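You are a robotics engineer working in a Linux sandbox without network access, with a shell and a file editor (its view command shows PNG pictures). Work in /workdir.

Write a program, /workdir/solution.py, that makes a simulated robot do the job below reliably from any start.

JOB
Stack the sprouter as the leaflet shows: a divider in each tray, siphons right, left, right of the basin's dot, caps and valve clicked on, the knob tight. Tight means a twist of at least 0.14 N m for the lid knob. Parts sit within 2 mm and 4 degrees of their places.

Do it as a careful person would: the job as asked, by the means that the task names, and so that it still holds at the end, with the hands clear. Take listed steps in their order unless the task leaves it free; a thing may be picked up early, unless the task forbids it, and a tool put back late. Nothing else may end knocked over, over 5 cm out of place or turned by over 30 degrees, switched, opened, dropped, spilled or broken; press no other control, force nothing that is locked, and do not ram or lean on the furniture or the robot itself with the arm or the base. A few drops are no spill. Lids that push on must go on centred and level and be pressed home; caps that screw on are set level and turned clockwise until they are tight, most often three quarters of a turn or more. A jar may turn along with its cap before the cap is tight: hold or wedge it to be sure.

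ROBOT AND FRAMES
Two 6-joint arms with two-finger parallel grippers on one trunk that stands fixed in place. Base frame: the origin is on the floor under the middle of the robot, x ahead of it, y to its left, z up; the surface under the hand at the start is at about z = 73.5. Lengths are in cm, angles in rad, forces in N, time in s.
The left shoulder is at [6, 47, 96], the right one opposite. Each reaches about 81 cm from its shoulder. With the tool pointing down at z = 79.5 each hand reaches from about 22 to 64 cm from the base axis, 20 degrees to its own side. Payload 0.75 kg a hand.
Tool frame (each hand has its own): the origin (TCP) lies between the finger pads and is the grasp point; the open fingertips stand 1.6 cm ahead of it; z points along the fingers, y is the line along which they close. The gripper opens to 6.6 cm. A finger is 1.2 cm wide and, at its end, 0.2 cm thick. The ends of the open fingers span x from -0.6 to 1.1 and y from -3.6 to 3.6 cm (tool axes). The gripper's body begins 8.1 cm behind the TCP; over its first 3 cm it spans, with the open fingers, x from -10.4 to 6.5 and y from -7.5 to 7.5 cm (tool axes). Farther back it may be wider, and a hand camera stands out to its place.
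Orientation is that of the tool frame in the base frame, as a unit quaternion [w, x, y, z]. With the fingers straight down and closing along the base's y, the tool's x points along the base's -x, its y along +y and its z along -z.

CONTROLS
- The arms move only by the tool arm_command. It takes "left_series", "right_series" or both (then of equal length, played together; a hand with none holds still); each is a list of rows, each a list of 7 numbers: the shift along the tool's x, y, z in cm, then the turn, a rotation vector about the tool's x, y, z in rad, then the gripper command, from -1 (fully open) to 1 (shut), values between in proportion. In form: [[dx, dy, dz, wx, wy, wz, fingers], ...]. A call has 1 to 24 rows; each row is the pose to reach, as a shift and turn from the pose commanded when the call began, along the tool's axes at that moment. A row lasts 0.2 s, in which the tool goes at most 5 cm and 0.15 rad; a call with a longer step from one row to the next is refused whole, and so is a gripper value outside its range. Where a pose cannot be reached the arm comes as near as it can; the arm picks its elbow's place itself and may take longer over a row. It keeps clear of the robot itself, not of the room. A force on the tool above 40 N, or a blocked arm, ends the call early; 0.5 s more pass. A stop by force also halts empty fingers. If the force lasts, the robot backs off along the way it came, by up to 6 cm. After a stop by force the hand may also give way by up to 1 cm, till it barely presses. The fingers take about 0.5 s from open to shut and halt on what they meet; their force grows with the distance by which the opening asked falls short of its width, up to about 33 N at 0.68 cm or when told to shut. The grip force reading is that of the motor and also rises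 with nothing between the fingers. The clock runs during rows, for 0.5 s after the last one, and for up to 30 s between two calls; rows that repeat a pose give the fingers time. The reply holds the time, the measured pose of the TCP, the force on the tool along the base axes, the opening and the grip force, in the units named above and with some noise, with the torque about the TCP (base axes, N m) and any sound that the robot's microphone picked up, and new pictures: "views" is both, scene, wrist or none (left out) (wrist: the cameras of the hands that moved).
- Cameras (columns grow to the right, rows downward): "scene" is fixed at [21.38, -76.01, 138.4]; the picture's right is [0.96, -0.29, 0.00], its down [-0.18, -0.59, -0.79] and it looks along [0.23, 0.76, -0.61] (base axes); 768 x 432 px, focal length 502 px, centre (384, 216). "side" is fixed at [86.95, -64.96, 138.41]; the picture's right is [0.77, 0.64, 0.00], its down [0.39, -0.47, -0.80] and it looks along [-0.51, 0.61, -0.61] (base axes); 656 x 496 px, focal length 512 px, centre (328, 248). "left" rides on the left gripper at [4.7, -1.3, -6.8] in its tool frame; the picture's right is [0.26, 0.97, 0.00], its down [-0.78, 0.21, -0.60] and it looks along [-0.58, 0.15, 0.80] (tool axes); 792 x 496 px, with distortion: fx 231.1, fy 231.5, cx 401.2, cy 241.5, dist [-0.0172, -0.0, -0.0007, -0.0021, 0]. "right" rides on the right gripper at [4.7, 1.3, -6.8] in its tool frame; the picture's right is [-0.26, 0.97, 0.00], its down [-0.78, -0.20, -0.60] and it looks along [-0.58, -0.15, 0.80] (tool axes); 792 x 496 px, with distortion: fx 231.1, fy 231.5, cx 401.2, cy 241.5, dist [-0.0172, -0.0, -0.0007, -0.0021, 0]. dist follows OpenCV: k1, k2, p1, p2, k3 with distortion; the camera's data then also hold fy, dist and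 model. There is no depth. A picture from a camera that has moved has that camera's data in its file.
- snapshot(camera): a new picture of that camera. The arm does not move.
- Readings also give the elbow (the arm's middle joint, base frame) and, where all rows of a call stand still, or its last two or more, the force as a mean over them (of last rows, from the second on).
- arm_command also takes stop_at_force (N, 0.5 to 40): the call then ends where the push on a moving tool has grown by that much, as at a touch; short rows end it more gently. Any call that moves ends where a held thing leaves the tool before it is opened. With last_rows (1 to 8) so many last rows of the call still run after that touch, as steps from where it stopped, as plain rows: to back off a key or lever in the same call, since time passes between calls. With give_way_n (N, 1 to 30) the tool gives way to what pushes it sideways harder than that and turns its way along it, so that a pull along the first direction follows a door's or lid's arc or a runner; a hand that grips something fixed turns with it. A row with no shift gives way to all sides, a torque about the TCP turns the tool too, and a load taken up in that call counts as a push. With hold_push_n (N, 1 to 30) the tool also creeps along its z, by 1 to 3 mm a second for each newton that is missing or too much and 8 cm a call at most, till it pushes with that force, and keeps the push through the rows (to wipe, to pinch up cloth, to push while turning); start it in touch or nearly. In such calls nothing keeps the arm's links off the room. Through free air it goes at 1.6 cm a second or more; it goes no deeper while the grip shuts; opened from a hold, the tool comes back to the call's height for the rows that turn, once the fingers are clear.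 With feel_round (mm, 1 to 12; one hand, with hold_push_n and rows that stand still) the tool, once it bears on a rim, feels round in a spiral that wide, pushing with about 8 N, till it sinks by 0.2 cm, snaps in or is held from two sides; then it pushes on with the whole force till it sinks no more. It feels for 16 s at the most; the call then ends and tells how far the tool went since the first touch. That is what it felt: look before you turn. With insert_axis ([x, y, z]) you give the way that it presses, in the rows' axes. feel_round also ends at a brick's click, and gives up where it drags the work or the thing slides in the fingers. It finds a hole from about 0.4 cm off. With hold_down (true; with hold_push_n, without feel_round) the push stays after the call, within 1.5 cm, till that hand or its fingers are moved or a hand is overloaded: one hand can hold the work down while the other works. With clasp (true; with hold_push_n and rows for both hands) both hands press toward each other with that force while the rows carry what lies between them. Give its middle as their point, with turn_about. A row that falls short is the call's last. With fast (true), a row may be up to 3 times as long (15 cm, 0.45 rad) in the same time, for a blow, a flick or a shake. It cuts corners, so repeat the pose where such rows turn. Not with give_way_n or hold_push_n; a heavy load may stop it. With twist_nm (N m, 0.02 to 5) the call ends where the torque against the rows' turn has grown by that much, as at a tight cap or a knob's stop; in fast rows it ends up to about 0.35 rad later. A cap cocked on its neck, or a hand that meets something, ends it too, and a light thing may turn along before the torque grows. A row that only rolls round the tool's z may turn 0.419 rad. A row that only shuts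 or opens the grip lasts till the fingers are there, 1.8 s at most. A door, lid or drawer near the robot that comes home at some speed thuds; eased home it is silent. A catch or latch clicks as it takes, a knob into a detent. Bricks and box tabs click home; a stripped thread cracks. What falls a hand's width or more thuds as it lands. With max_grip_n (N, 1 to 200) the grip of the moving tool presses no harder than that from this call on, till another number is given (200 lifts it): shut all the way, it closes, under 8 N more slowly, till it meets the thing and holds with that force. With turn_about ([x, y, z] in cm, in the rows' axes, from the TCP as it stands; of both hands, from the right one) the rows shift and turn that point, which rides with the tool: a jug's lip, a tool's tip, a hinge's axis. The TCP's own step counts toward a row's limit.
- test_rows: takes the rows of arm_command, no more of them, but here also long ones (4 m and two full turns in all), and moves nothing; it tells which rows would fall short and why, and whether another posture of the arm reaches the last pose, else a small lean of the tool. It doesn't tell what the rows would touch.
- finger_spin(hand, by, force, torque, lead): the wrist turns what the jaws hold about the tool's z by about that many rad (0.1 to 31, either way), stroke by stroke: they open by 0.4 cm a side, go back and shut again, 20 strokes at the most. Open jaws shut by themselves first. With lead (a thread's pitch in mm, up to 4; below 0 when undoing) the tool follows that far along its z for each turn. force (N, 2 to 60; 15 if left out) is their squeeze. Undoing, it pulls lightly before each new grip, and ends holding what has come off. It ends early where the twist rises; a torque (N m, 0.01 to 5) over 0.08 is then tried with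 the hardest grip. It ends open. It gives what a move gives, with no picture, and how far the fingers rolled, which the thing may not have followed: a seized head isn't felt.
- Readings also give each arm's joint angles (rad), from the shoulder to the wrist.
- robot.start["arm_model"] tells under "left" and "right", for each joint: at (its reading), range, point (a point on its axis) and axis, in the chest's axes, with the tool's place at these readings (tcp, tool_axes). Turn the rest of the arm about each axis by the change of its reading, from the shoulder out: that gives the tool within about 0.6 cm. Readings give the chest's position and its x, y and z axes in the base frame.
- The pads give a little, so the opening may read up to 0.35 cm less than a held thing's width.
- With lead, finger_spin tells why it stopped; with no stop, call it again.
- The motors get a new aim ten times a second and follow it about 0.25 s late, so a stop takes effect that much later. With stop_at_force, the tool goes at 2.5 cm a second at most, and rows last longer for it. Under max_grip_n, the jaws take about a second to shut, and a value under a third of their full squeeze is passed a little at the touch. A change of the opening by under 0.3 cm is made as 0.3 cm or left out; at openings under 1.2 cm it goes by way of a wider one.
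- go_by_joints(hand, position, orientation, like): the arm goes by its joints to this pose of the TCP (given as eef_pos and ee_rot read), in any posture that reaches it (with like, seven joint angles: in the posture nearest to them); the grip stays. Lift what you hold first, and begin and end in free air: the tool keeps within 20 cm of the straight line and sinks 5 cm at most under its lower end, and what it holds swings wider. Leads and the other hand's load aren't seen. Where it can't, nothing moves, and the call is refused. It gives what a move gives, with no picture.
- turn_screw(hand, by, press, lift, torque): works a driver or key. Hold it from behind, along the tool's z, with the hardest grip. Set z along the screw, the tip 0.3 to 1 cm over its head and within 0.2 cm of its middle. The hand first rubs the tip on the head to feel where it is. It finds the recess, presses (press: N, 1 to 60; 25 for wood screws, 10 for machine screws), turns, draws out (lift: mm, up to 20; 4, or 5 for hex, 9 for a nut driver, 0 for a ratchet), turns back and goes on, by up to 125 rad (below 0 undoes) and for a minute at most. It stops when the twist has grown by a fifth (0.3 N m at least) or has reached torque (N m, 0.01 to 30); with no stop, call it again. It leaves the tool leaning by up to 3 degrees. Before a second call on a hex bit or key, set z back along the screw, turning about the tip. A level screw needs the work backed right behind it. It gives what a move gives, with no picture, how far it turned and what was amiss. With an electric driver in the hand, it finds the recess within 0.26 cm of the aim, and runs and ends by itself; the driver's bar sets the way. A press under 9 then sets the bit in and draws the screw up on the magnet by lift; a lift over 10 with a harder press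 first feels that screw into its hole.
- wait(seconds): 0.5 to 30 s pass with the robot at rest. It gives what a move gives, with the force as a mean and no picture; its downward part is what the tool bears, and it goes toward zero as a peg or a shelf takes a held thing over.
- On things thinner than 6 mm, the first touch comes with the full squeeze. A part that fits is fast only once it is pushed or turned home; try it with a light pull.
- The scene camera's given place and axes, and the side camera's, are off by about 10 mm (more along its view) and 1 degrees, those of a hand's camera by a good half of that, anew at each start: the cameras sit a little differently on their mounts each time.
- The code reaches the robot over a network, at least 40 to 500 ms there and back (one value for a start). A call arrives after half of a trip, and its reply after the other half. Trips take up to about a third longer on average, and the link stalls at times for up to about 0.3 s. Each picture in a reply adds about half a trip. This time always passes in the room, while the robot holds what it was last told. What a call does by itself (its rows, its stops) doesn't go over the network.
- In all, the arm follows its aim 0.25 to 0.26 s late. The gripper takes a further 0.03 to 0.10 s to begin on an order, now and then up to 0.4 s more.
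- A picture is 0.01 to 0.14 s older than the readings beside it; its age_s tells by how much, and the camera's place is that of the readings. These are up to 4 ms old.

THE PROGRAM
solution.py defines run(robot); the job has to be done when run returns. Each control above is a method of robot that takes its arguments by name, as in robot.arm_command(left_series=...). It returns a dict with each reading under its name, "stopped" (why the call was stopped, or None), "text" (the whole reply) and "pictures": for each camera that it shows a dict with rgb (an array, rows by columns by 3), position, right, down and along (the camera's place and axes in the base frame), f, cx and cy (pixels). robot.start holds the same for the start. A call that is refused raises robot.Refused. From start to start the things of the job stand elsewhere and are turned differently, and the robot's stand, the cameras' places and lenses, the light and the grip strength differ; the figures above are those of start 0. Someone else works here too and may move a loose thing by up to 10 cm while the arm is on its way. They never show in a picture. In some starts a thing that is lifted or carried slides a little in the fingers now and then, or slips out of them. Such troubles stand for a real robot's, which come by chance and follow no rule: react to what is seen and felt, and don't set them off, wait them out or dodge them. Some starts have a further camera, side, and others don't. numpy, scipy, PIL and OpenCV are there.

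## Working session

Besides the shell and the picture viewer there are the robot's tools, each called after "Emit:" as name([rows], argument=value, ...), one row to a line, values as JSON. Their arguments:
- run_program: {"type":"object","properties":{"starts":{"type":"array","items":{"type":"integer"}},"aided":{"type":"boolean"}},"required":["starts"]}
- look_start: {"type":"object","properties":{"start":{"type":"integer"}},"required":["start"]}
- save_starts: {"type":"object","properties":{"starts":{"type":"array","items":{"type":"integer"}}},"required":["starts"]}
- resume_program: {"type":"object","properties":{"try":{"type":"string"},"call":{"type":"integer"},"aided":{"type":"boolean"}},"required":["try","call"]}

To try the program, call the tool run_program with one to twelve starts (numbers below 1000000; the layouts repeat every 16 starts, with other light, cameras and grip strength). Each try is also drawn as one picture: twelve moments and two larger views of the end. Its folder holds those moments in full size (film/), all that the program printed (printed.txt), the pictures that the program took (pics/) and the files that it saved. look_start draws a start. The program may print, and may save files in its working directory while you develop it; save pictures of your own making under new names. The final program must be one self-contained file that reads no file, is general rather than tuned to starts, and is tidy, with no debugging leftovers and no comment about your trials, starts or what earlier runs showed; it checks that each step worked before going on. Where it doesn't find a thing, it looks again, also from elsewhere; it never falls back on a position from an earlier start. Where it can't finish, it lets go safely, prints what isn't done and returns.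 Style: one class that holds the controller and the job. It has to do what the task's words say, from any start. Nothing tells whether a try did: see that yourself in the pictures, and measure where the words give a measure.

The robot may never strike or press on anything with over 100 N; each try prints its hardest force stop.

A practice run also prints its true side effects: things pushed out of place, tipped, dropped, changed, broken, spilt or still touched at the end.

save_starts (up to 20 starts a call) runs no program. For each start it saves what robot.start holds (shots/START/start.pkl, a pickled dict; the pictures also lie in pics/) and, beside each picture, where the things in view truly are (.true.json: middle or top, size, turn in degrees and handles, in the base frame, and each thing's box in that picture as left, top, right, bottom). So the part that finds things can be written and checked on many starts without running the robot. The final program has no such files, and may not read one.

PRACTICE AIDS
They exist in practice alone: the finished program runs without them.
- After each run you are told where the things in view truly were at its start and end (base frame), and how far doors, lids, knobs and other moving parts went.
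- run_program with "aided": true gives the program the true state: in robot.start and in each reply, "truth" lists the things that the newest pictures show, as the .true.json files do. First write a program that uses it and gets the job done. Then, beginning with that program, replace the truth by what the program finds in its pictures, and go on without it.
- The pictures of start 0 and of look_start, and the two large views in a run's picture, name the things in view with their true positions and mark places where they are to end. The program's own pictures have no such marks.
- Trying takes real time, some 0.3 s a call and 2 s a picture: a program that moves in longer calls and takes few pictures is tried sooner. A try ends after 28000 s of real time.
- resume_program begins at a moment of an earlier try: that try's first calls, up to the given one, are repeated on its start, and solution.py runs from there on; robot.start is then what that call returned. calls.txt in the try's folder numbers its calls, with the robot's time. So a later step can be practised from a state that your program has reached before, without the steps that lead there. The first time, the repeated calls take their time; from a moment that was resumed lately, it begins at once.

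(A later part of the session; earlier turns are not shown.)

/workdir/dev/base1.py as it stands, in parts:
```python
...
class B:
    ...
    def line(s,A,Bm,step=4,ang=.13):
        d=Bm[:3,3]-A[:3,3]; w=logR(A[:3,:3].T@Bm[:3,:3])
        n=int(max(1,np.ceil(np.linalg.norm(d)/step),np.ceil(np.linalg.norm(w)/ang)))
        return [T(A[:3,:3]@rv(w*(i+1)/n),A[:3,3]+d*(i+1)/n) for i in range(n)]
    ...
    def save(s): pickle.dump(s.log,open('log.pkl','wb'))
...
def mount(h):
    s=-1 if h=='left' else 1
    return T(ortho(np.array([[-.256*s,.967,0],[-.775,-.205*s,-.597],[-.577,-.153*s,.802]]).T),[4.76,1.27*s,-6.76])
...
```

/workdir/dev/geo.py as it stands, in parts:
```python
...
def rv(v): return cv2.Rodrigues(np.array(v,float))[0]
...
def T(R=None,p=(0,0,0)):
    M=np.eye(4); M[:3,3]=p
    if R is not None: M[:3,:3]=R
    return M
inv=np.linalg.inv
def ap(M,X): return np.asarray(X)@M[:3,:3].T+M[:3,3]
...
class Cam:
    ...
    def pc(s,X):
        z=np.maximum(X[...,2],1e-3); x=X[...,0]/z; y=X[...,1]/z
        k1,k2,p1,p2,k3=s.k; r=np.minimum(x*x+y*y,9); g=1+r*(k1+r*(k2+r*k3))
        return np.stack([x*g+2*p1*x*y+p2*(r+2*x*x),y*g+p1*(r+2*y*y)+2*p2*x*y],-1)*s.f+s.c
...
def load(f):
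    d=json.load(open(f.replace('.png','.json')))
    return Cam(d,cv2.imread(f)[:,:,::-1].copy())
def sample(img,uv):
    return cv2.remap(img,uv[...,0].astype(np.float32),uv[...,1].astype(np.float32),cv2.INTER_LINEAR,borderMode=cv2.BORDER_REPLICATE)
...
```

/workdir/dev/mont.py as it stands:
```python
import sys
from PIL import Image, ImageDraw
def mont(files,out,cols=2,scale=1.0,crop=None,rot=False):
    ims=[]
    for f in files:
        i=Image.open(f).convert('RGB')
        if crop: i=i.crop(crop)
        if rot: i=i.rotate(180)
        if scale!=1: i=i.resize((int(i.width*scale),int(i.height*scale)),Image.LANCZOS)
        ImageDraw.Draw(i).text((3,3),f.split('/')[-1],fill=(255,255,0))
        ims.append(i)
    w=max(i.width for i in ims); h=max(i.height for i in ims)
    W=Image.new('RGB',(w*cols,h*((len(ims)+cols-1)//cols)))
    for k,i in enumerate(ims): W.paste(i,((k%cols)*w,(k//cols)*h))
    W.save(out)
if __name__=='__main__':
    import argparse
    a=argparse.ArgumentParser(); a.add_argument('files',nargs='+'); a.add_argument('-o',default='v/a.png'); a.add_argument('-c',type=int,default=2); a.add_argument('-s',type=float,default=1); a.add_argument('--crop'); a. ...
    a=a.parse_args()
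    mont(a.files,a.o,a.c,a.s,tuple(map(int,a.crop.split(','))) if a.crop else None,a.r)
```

Emit:
run_program(starts=[12,4], aided=true)

```text
start 12: the program ran to its end; ended at 103 s after 46 calls; force stops 0; side effects: none; picture: runs/006_start12/film.png
truly, at the start (base frame, cm): sprouter basin middle [48.5, 2.2, 75.5], turned -86.0 degrees; seed tray middle [40.1, 25.9, 76.3], turned -88.0 degrees; tray divider middle [52.3, -33.0, 75.6], turned -87.0 degrees; seed tray middle [39.3, 44.2, 76.3], turned 126.0 degrees; tray divider middle [52.5, -36.5, 75.6], turned -87.0 degrees; seed tray middle [55.1, 26.5, 76.3], turned -88.0 degrees; tray divider middle [52.7, -40.0, 75.6], turned -87.0 degrees; water tank middle [62.9, 42.0, 76.7], turned 163.0 degrees; sprouter lid middle [55.2, -22.4, 76.1], turned 82.0 degrees; siphon cap middle [40.5, -20.2, 75.5], turned -87.0 degrees; siphon cap middle [40.8, -25.2, 75.5], turned -87.0 degrees; siphon cap middle [41.1, -30.2, 75.5], turned -87.0 degrees; drip valve middle [27.4, -25.3, 74.5], turned -180.0 degrees; lid knob middle [38.1, -37.8, 75.9], turned 59.0 degrees; sprouter parts board middle [45.6, -29.9, 74.4], turned -87.0 degrees; sprouter parts board middle [47.3, 33.5, 74.0], turned -88.0 degrees
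truly, at the end (base frame, cm): sprouter basin middle [48.5, 2.2, 75.5], turned -86.0 degrees; seed tray middle [40.3, 25.8, 76.3], turned -86.0 degrees; tray divider middle [52.3, -33.0, 75.6], turned -87.0 degrees; seed tray middle [39.3, 44.2, 76.3], turned 126.0 degrees; tray divider middle [52.5, -36.5, 75.6], turned -87.0 degrees; seed tray middle [55.1, 26.5, 76.3], turned -88.0 degrees; tray divider middle [52.7, -40.0, 75.6], turned -87.0 degrees; water tank middle [62.9, 42.0, 76.7], turned 163.0 degrees; sprouter lid middle [55.2, -22.4, 76.1], turned 82.0 degrees; siphon cap middle [40.5, -20.2, 75.5], turned -87.0 degrees; siphon cap middle [40.8, -25.2, 75.5], turned -87.0 degrees; siphon cap middle [41.1, -30.2, 75.5], turned -87.0 degrees; drip valve middle [27.4, -25.3, 74.5], turned -180.0 degrees; lid knob middle [38.1, -37.8, 75.9], turned 59.0 degrees; sprouter parts board middle [47.3, 33.5, 74.0], turned -88.0 degrees; sprouter parts board middle [45.6, -29.9, 74.4], turned -87.0 degrees
-0.6 5.3 5.3
-0.2 4.0 4.0
0.2 2.6 2.6
0.6 1.3 1.3
1 0.0 0.0
-1 6.6 6.56
clock: 27.5
left_eef_pos: [39.47, 32.1, 77.88]
left_ee_rot: [-0.01, -0.017, 1.0, 0.003]
left_force: [-3.5, 1.7, -0.2]
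left_mean force: [-3.26, 1.31, 0.06]
left_moment: [-0.01, -0.13, -0.02]
left_grip_width: 0.22
left_grasp_force: 30.2
left_joint angles: [0.417, 0.426, 0.0, 2.019, 0.003, 0.717, 0.447]
left_elbow: [22.29, 39.8, 120.8]
right_eef_pos: [35.91, -25.08, 99.16]
right_ee_rot: [-0.011, 0.0, 1.0, -0.009]
right_force: [2.1, 1.5, 0.1]
right_mean force: [2.4, 1.39, -0.09]
right_moment: [0.05, -0.01, 0.0]
right_grip_width: 6.56
right_grasp_force: 0.0
right_joint angles: [0.634, 0.08, 0.0, 1.703, -0.002, 1.388, 0.634]
right_elbow: [12.69, -42.1, 125.39]
left joints allow a turn about the tool's z of: [3.491, -2.618]
chest position: [0.01, -0.0, 96.0]
chest axes: [[1.0, 0.0, 0.0], [0.0, 1.0, 0.0], [0.0, 0.0, 1.0]]
clock: 31.8
left_eef_pos: [37.57, 12.29, 97.03]
left_ee_rot: [-0.008, -0.016, 1.0, 0.006]
left_force: [-6.2, 6.7, -3.9]
left_moment: [-0.04, -0.09, 0.03]
left_grip_width: 0.22
left_grasp_force: 29.5
left_joint angles: [0.831, 0.417, 0.0, 1.288, 0.003, 1.457, 0.862]
left_elbow: [17.9, 34.0, 121.0]
right_eef_pos: [35.9, -25.09, 99.18]
right_ee_rot: [-0.011, 0.0, 1.0, -0.009]
right_force: [1.4, 0.4, 0.0]
right_moment: [0.04, 0.01, -0.01]
right_grip_width: 6.56
right_grasp_force: 0.1
right_joint angles: [0.634, 0.079, 0.0, 1.703, -0.002, 1.388, 0.634]
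right_elbow: [12.69, -42.1, 125.39]
left joints allow a turn about the tool's z of: [3.84, -2.094]
chest position: [0.01, -0.0, 96.0]
chest axes: [[1.0, 0.0, 0.0], [0.0, 1.0, 0.0], [0.0, 0.0, 1.0]]

start 4: the program ran to its end; ended at 189 s after 98 calls; force stops 0; side effects: none; picture: runs/006_start4/film.png
truly, at the start (base frame, cm): sprouter basin middle [46.1, 2.2, 75.5], turned -79.0 degrees; seed tray middle [40.3, 25.3, 76.3], turned -86.0 degrees; tray divider middle [52.0, -30.5, 75.6], turned -94.0 degrees; seed tray middle [34.9, 47.2, 76.1], turned 5.0 degrees; tray divider middle [51.8, -33.9, 75.6], turned -94.0 degrees; seed tray middle [55.2, 26.3, 76.3], turned -86.0 degrees; tray divider middle [51.5, -37.4, 75.6], turned -94.0 degrees; water tank middle [55.3, 44.5, 76.8], turned 30.0 degrees; sprouter lid middle [50.4, -21.3, 76.1], turned -178.0 degrees; siphon cap middle [42.1, -16.2, 75.5], turned -94.0 degrees; siphon cap middle [41.7, -21.2, 75.5], turned -94.0 degrees; siphon cap middle [41.3, -26.1, 75.5], turned -94.0 degrees; drip valve middle [37.7, -13.2, 75.5], turned -173.0 degrees; lid knob middle [37.0, -25.6, 75.9], turned 166.0 degrees; sprouter parts board middle [45.8, -26.5, 74.4], turned -94.0 degrees; sprouter parts board middle [47.3, 33.1, 74.0], turned -86.0 degrees
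truly, at the end (base frame, cm): sprouter basin middle [46.1, 2.2, 75.5], turned -79.0 degrees; seed tray middle [40.3, 25.3, 76.3], turned -86.0 degrees; tray divider middle [52.0, -30.4, 75.6], turned -94.0 degrees; seed tray middle [34.9, 47.2, 76.1], turned 5.0 degrees; tray divider middle [51.8, -33.9, 75.6], turned -94.0 degrees; seed tray middle [55.2, 26.3, 76.3], turned -86.0 degrees; tray divider middle [51.5, -37.4, 75.6], turned -94.0 degrees; water tank middle [55.3, 44.5, 76.8], turned 30.0 degrees; sprouter lid middle [50.4, -21.3, 76.1], turned -178.0 degrees; siphon cap middle [66.0, -12.0, 74.3], turned 16.0 degrees; siphon cap middle [41.7, -21.1, 75.5], turned -94.0 degrees; siphon cap middle [41.3, -26.1, 75.5], turned -94.0 degrees; drip valve middle [37.7, -13.3, 75.5], turned -83.0 degrees; lid knob middle [37.0, -25.6, 75.9], turned 165.0 degrees; sprouter parts board middle [45.8, -26.4, 74.4], turned -94.0 degrees; sprouter parts board middle [47.3, 33.1, 74.0], turned -86.0 degrees
siphon cap [-0.844  0.007  0.27 ]
siphon cap 1.22 32.8
lid knob [-3.742  1.33  11.41 ]
lid knob 0.0 25.6
tray divider 0.0 25.9
sprouter lid 0.0 25.7
```

```bash
cd /workdir; ls runs/006_start12/pics/*.png | xargs -n1 basename | tr '\n' ' '; echo;  ls runs/006_start4/pics/*.png | xargs -n1 basename | tr '\n' ' '; P=runs/006_start12/pics; python3 dev/mont.py $(ls $P/*_right.png | tail -6) -o v/a.png; python3 dev/mont.py $(ls $P/*_left.png | tail -10 | head -10) -c 2 -s .9 -o v/b.png
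```

```text
000_left.png 000_right.png 000_scene.png 000_side.png 003_left.png 003_right.png 004_left.png 004_right.png 006_left.png 006_right.png 007_left.png 007_right.png 008_left.png 008_right.png 010_left.png 010_right.png 012_left.png 020_left.png 021_left.png 022_left.png 024_left.png 025_right.png 027_right.png 028_right.png 031_left.png 033_right.png 034_right.png 036_right.png 048_left.png 050_left.png 053_left.png 057_left.png 060_left.png 
000_left.png 000_right.png 000_scene.png 000_side.png 003_right.png 004_right.png 006_right.png 014_right.png 015_right.png 016_right.png 019_left.png 021_left.png 023_left.png 025_left.png 034_right.png 035_right.png 037_right.png 048_right.png 049_right.png 050_right.png 053_left.png 054_left.png 057_left.png 058_left.png 077_right.png 078_right.png 080_right.png 082_left.png 084_left.png 086_left.png 088_left.png 106_right.png 107_right.png 108_right.png 111_left.png 112_left.png 115_left.png 116_left.png 
```

View /workdir/v/a.png

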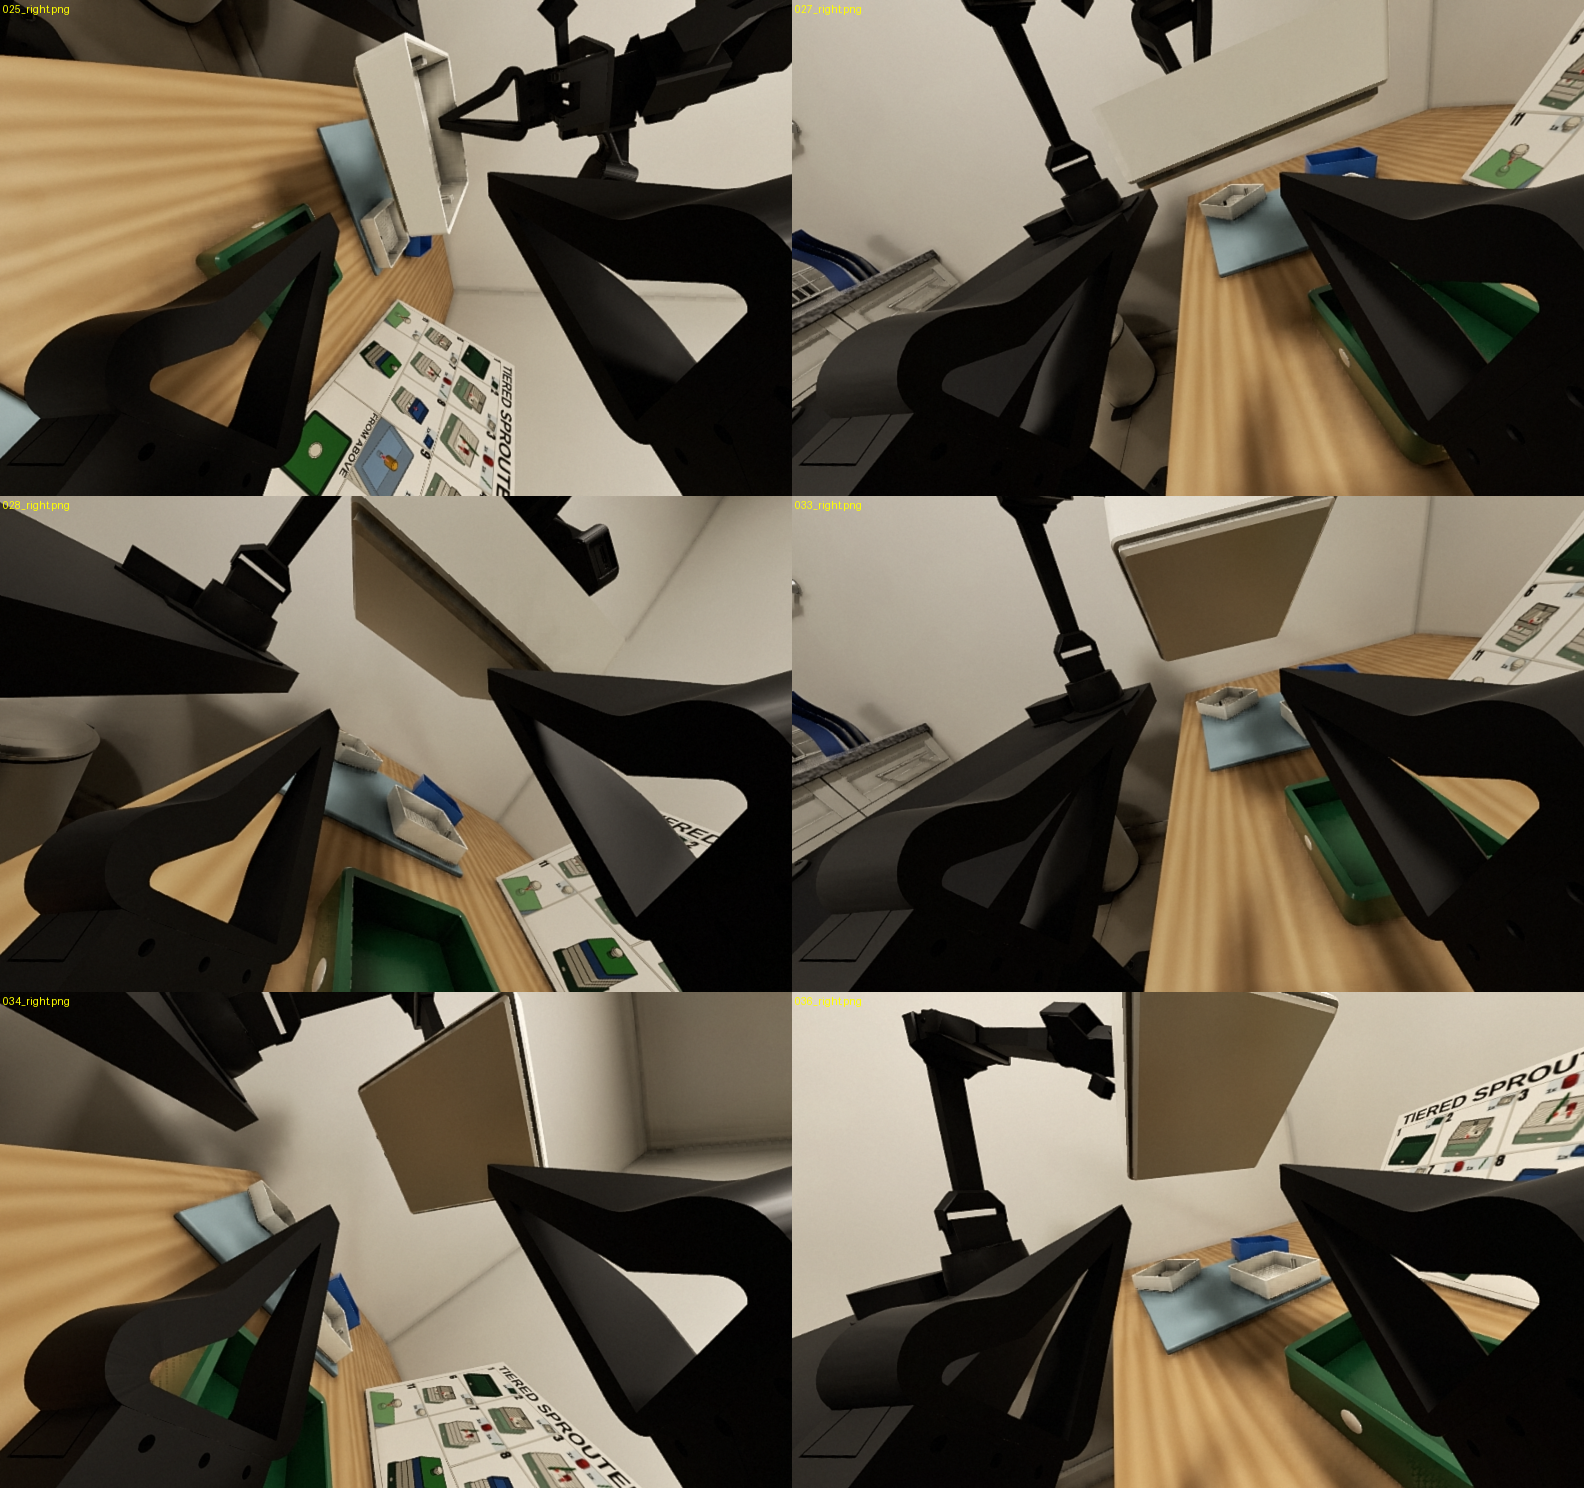

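```bash
cd /workdir; P=runs/006_start12/pics; python3 dev/mont.py $P/{021,024,048,050,053,060}_left.png -o v/b.png;  P=runs/006_start4/pics; python3 dev/mont.py $P/{014,015}_right.png $P/{019,021,023,025}_left.png -o v/c.png
```

```text
(no output)
```

View /workdir/v/b.png

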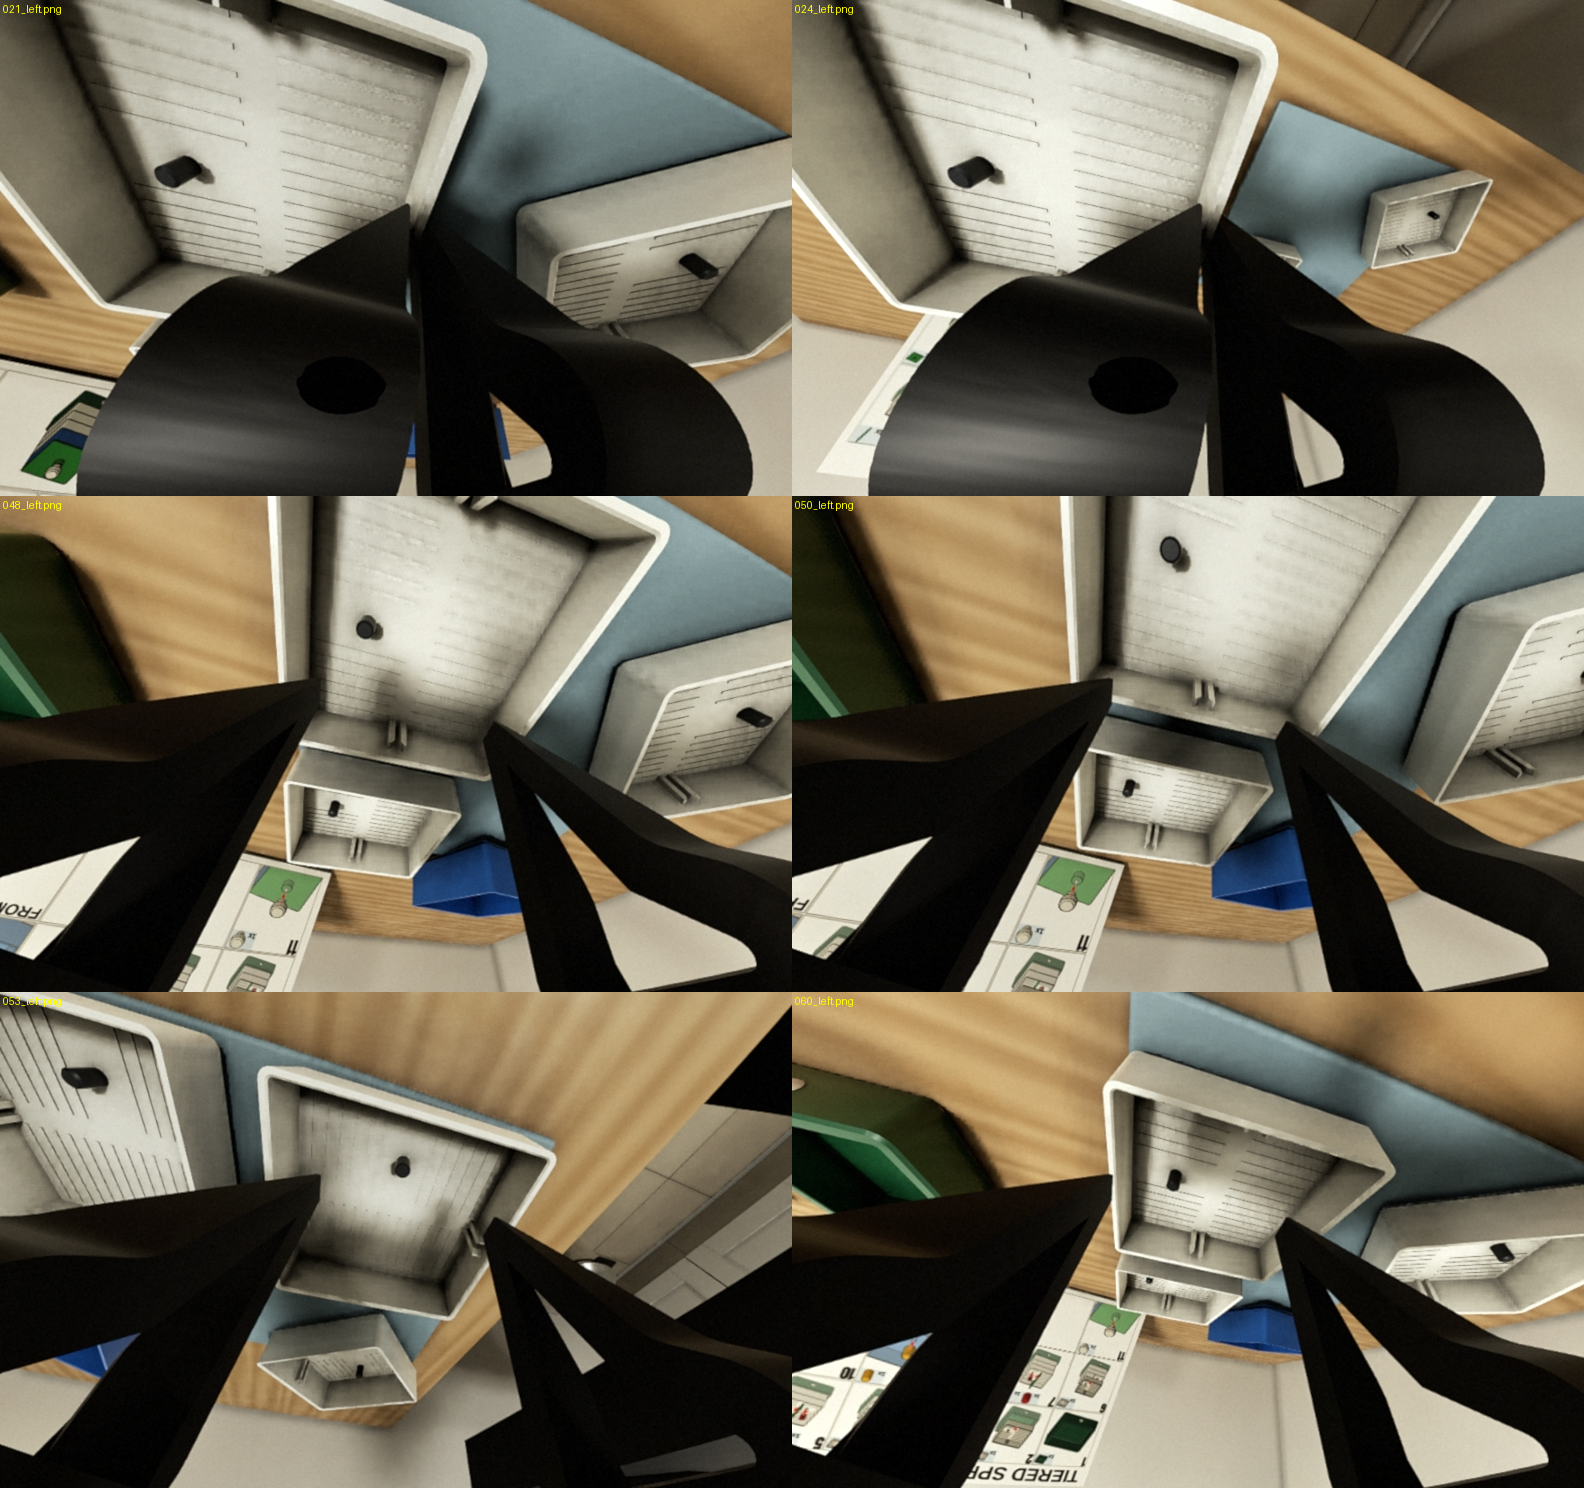

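View /workdir/v/c.png

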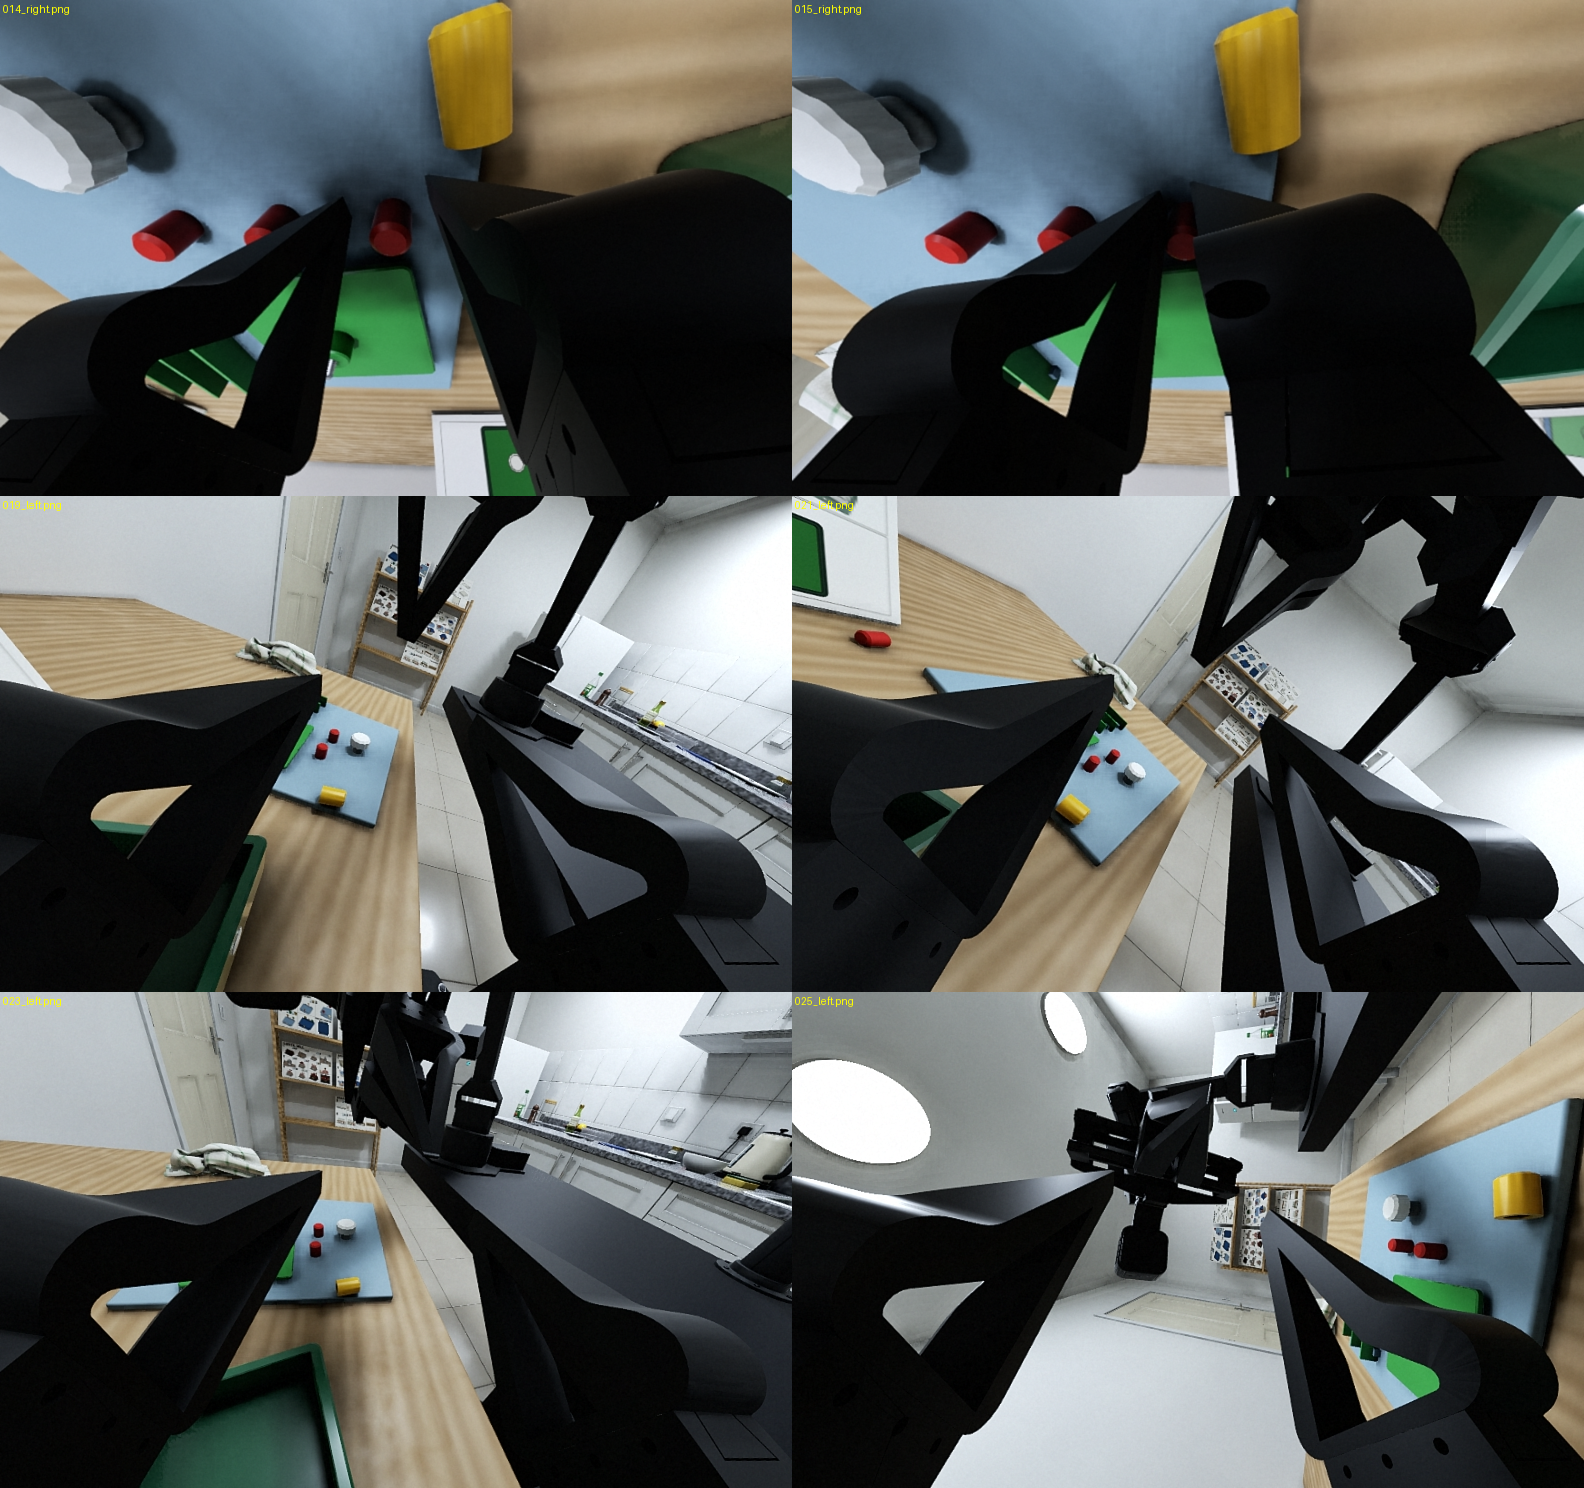

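```bash
cd /workdir; P=runs/006_start12/pics; python3 - <<'E'
from PIL import Image, ImageDraw
import numpy as np
P='/workdir/runs/006_start12/pics/'
W=Image.new('RGB',(792*2,496*3))
for k,n in enumerate(['010','003','004','006','007','008']):
    a=np.array(Image.open(P+n+'_left.png').convert('RGB')).astype(float)
    i=Image.fromarray((255*(a/255)**.4).astype(np.uint8)); d=ImageDraw.Draw(i)
    for x in range(0,792,100): d.line([(x,0),(x,8)],fill='red'); d.text((x+2,8),str(x),fill='red')
    for y in range(0,496,100): d.line([(0,y),(8,y)],fill='red'); d.text((9,y),str(y),fill='red')
    W.paste(i,((k%2)*792,(k//2)*496))
W.save('/workdir/v/a.png')
E
```

```text
(no output)
```

View /workdir/v/a.png

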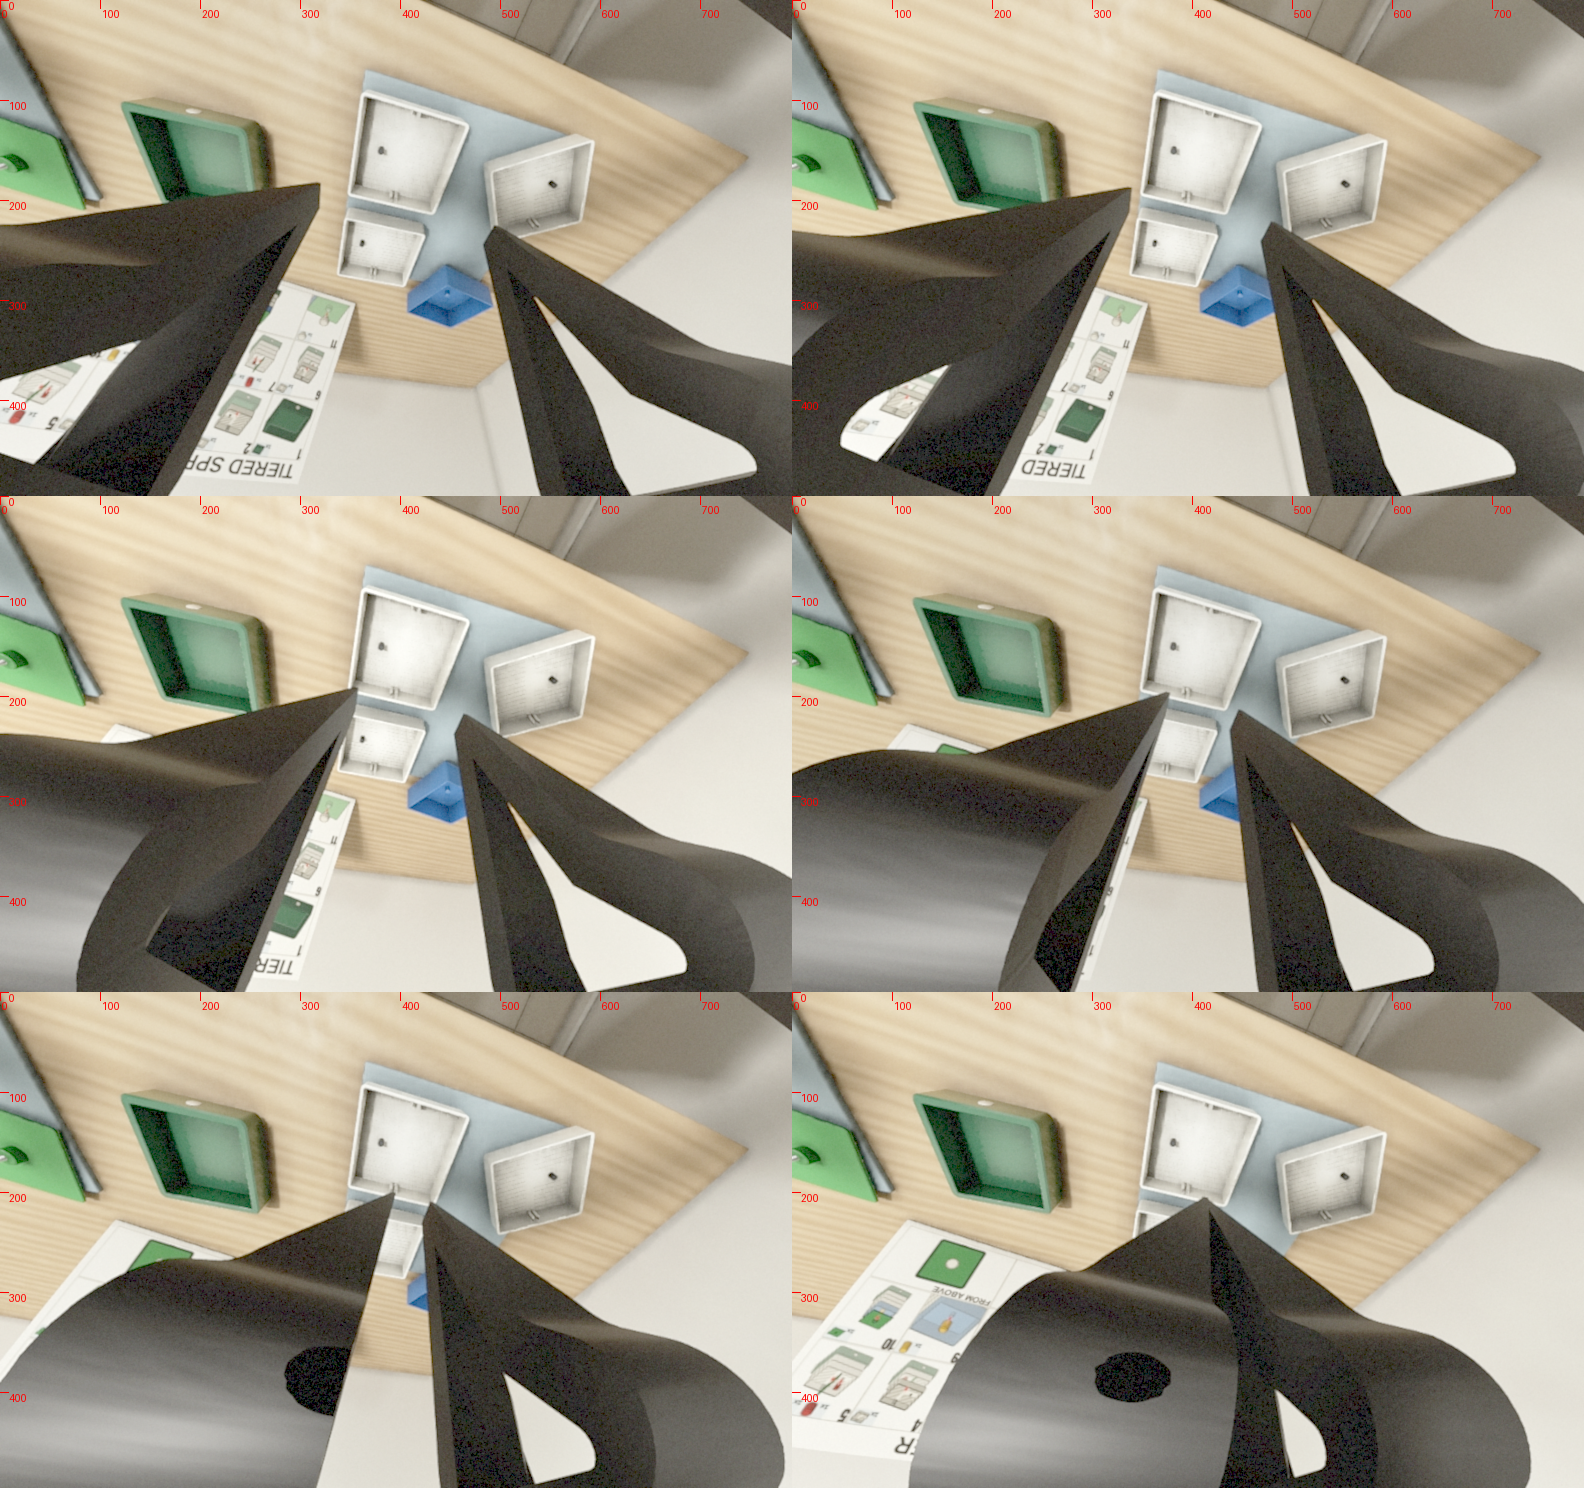

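```bash
cd /workdir
cat > dev/t6.py <<'E'
import sys,glob; sys.path.insert(0,'dev')
from geo import *
exec(open('dev/base1.py').read())
from scipy.optimize import least_squares
from scipy.sparse import lil_matrix
data=[]
for k,w in zip(['010','003','004','006'],[6.6,5.3,3.98,2.64]):
    for h in ('left','right'): data.append((('x',h),h,w,load(f'runs/006_start12/pics/{k}_{h}.png')))
for s in range(16):
    for h in ('left','right'): data.append(((s,h),h,6.6,load(f'shots/{s}/pics/000_{h}.png')))
keys=sorted({d[0] for d in data},key=str)
# g: xa xb z0 | xc | tb | xd td
g0=np.array([-.55,.25,1.6,-.55,.2,2.3,1.3,0,0])
def edges(g,w,eye):
    xa,xb,z0,xc,tb,xd,td,dz,tc=g; P=[];Q=[];O=[]
    for s in (1,-1):
        f=lambda x,t,z:np.array([x,s*(w/2+t),z])
        segs=[(f(xb,tb,z0+dz),f(xd,td,-2),[0,s,0],np.linspace(.06,.85,24))]
        if s*(eye[1]-s*w/2)<-.5: segs+=[(f(xa,0,z0),f(xc,tc,-4),[-1,0,0],np.linspace(.04,.8,24)),(f(xa,0,z0),f(xb,0,z0+dz),[0,0,1],np.linspace(.2,.8,6))]
        for a,b,o,t in segs:
            P.append(a+t[:,None]*(b-a)); Q.append(np.tile(b-a,(len(t),1))); O.append(np.tile(o,(len(t),1)))
    return np.vstack(P),np.vstack(Q),np.vstack(O).astype(float)
def geom(cam,X,P,Q,O):
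    C=inv(X); uv=cam.pc(ap(C,P)); t=cam.pc(ap(C,P+.001*Q))-uv; t/=np.linalg.norm(t,axis=1)[:,None]
    n=np.c_[-t[:,1],t[:,0]]; n*=np.sign((n*(cam.pc(ap(C,P+.001*O))-uv)).sum(1))[:,None]
    return uv,n
def X_(h,x): return T(None,x[3:])@mount(h)@T(rv(x[:3]))
def coarse(cam,h,w,g):
    im=cv2.GaussianBlur(np.log(cam.rgb.astype(np.float32).max(2)+10).clip(3.6,4.6),(0,0),1.5)
    P,Q,O=edges(g,w,mount(h)[:3,3]); uv,n=geom(cam,mount(h),P,Q,O)
    rng=np.random.default_rng(0); mu=np.zeros(3); sd=np.ones(3)*.4
    for it in range(6):
        x=mu+sd*rng.normal(size=(1000,3))
        u=cam.pc(ap(inv(mount(h)),P[None]-x[:,None]))
        sc=(sample(im,u+3*n)-sample(im,u-3*n)).sum(1); e=x[np.argsort(-sc)[:25]]; mu=e.mean(0); sd=e.std(0)*1.3
    return np.r_[0,0,0,mu]
xs={}
for k,h,w,cam in data:
    if k not in xs: xs[k]=coarse(cam,h,w,g0)
g=g0.copy()
for L in (12,8,4,2,2):
    obs=[]
    for k,h,w,cam in data:
        im=cam.rgb.astype(np.float32).mean(2)
        P,Q,O=edges(g,w,mount(h)[:3,3]); uv,n=geom(cam,X_(h,xs[k]),P,Q,O)
        s=np.arange(-L,L+.01,.1); U=uv[:,None]+n[:,None]*s[None,:,None]
        a=sample(im,U+n[:,None]*.8); b=sample(im,U-n[:,None]*.8); pr=cv2.blur(a-b,(9,1))*(sample(im,U-n[:,None]*2.5)<60)
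        i=pr.argmax(1); obs.append((uv+n*s[i][:,None],n,pr.max(1)>12))
    def res(x):
        r=[]
        for (k,h,w,cam),(q,n,m) in zip(data,obs):
            j=9+6*keys.index(k); P,_,_=edges(x[:9],w,mount(h)[:3,3])
            r.append(((cam.pc(ap(inv(X_(h,x[j:j+6])),P))-q)*n).sum(1)[m])
        return np.r_[np.concatenate(r),(x[9:].reshape(-1,6)/[.01,.01,.01,.4,.4,.4]).ravel()*.3]
    x0=np.r_[g,np.ravel([xs[k] for k in keys])]
    S=lil_matrix((len(res(x0)),len(x0))); i=0
    for (k,h,w,cam),(q,n,m) in zip(data,obs):
        j=9+6*keys.index(k); S[i:i+m.sum(),:9]=1; S[i:i+m.sum(),j:j+6]=1; i+=m.sum()
    for j in range(9,len(x0)): S[i+j-9,j]=1
    r=least_squares(res,x0,jac_sparsity=S,loss='soft_l1',f_scale=.1*L+.1,x_scale='jac',max_nfev=40)
    g=r.x[:9]; xs={k:r.x[9+6*i:15+6*i] for i,k in enumerate(keys)}
    print(L,g,np.median(np.abs(r.fun[:i])),np.percentile(np.abs(r.fun[:i]),90))
A=np.array(list(xs.values())); A[:,:3]/=d2r; print(A.mean(0),A.std(0))
for k in keys:
    if k[0] in ('x',12,4): print(k,xs[k][:3]/d2r,xs[k][3:])
pickle.dump((g,xs),open('dev/t6.pkl','wb'))
E
time python3 dev/t6.py
```

```text
12 [-0.273 -0.221  2.001 -2.417 -0.084  3.055  1.101  1.004  0.773] 0.4021358713623875 3.5175001527111003
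8 [-0.316 -0.234  0.647 -2.485 -0.527  1.851  0.024  0.29   0.69 ] 0.27117418577241614 3.260834688478841
4 [-0.332 -0.3    0.571 -2.489 -0.661  1.343 -0.81   0.058  0.718] 0.14499885080665376 1.5545085691944576
2 [-0.346 -0.334  0.704 -2.615 -0.594  1.411 -0.826 -0.001  0.759] 0.11618737032369586 0.5971667205750275
2 [-0.351 -0.363  0.622 -2.569 -0.594  1.382 -0.831  0.005  0.744] 0.10161259381984564 0.669285154249037
[-0.238  0.03   0.072 -0.003 -0.036  0.017] [0.66  1.702 1.204 0.405 0.439 0.698]
('x', 'left') [-0.536  0.852  1.02 ] [-0.168 -0.233  1.161]
('x', 'right') [-1.287 -0.798 -0.239] [ 0.142 -0.246  0.818]
(12, 'left') [-0.363  0.148  1.346] [-0.527 -0.232 -1.116]
(12, 'right') [ 0.243 -0.674 -0.724] [-0.105 -0.299 -0.263]
(4, 'left') [ 0.227 -5.89   3.205] [ 0.257  1.241 -0.919]
(4, 'right') [ 0.52   0.082 -1.891] [-0.681  0.287 -0.039]
real	0m31.269s
user	0m30.872s
sys	0m0.498s
```

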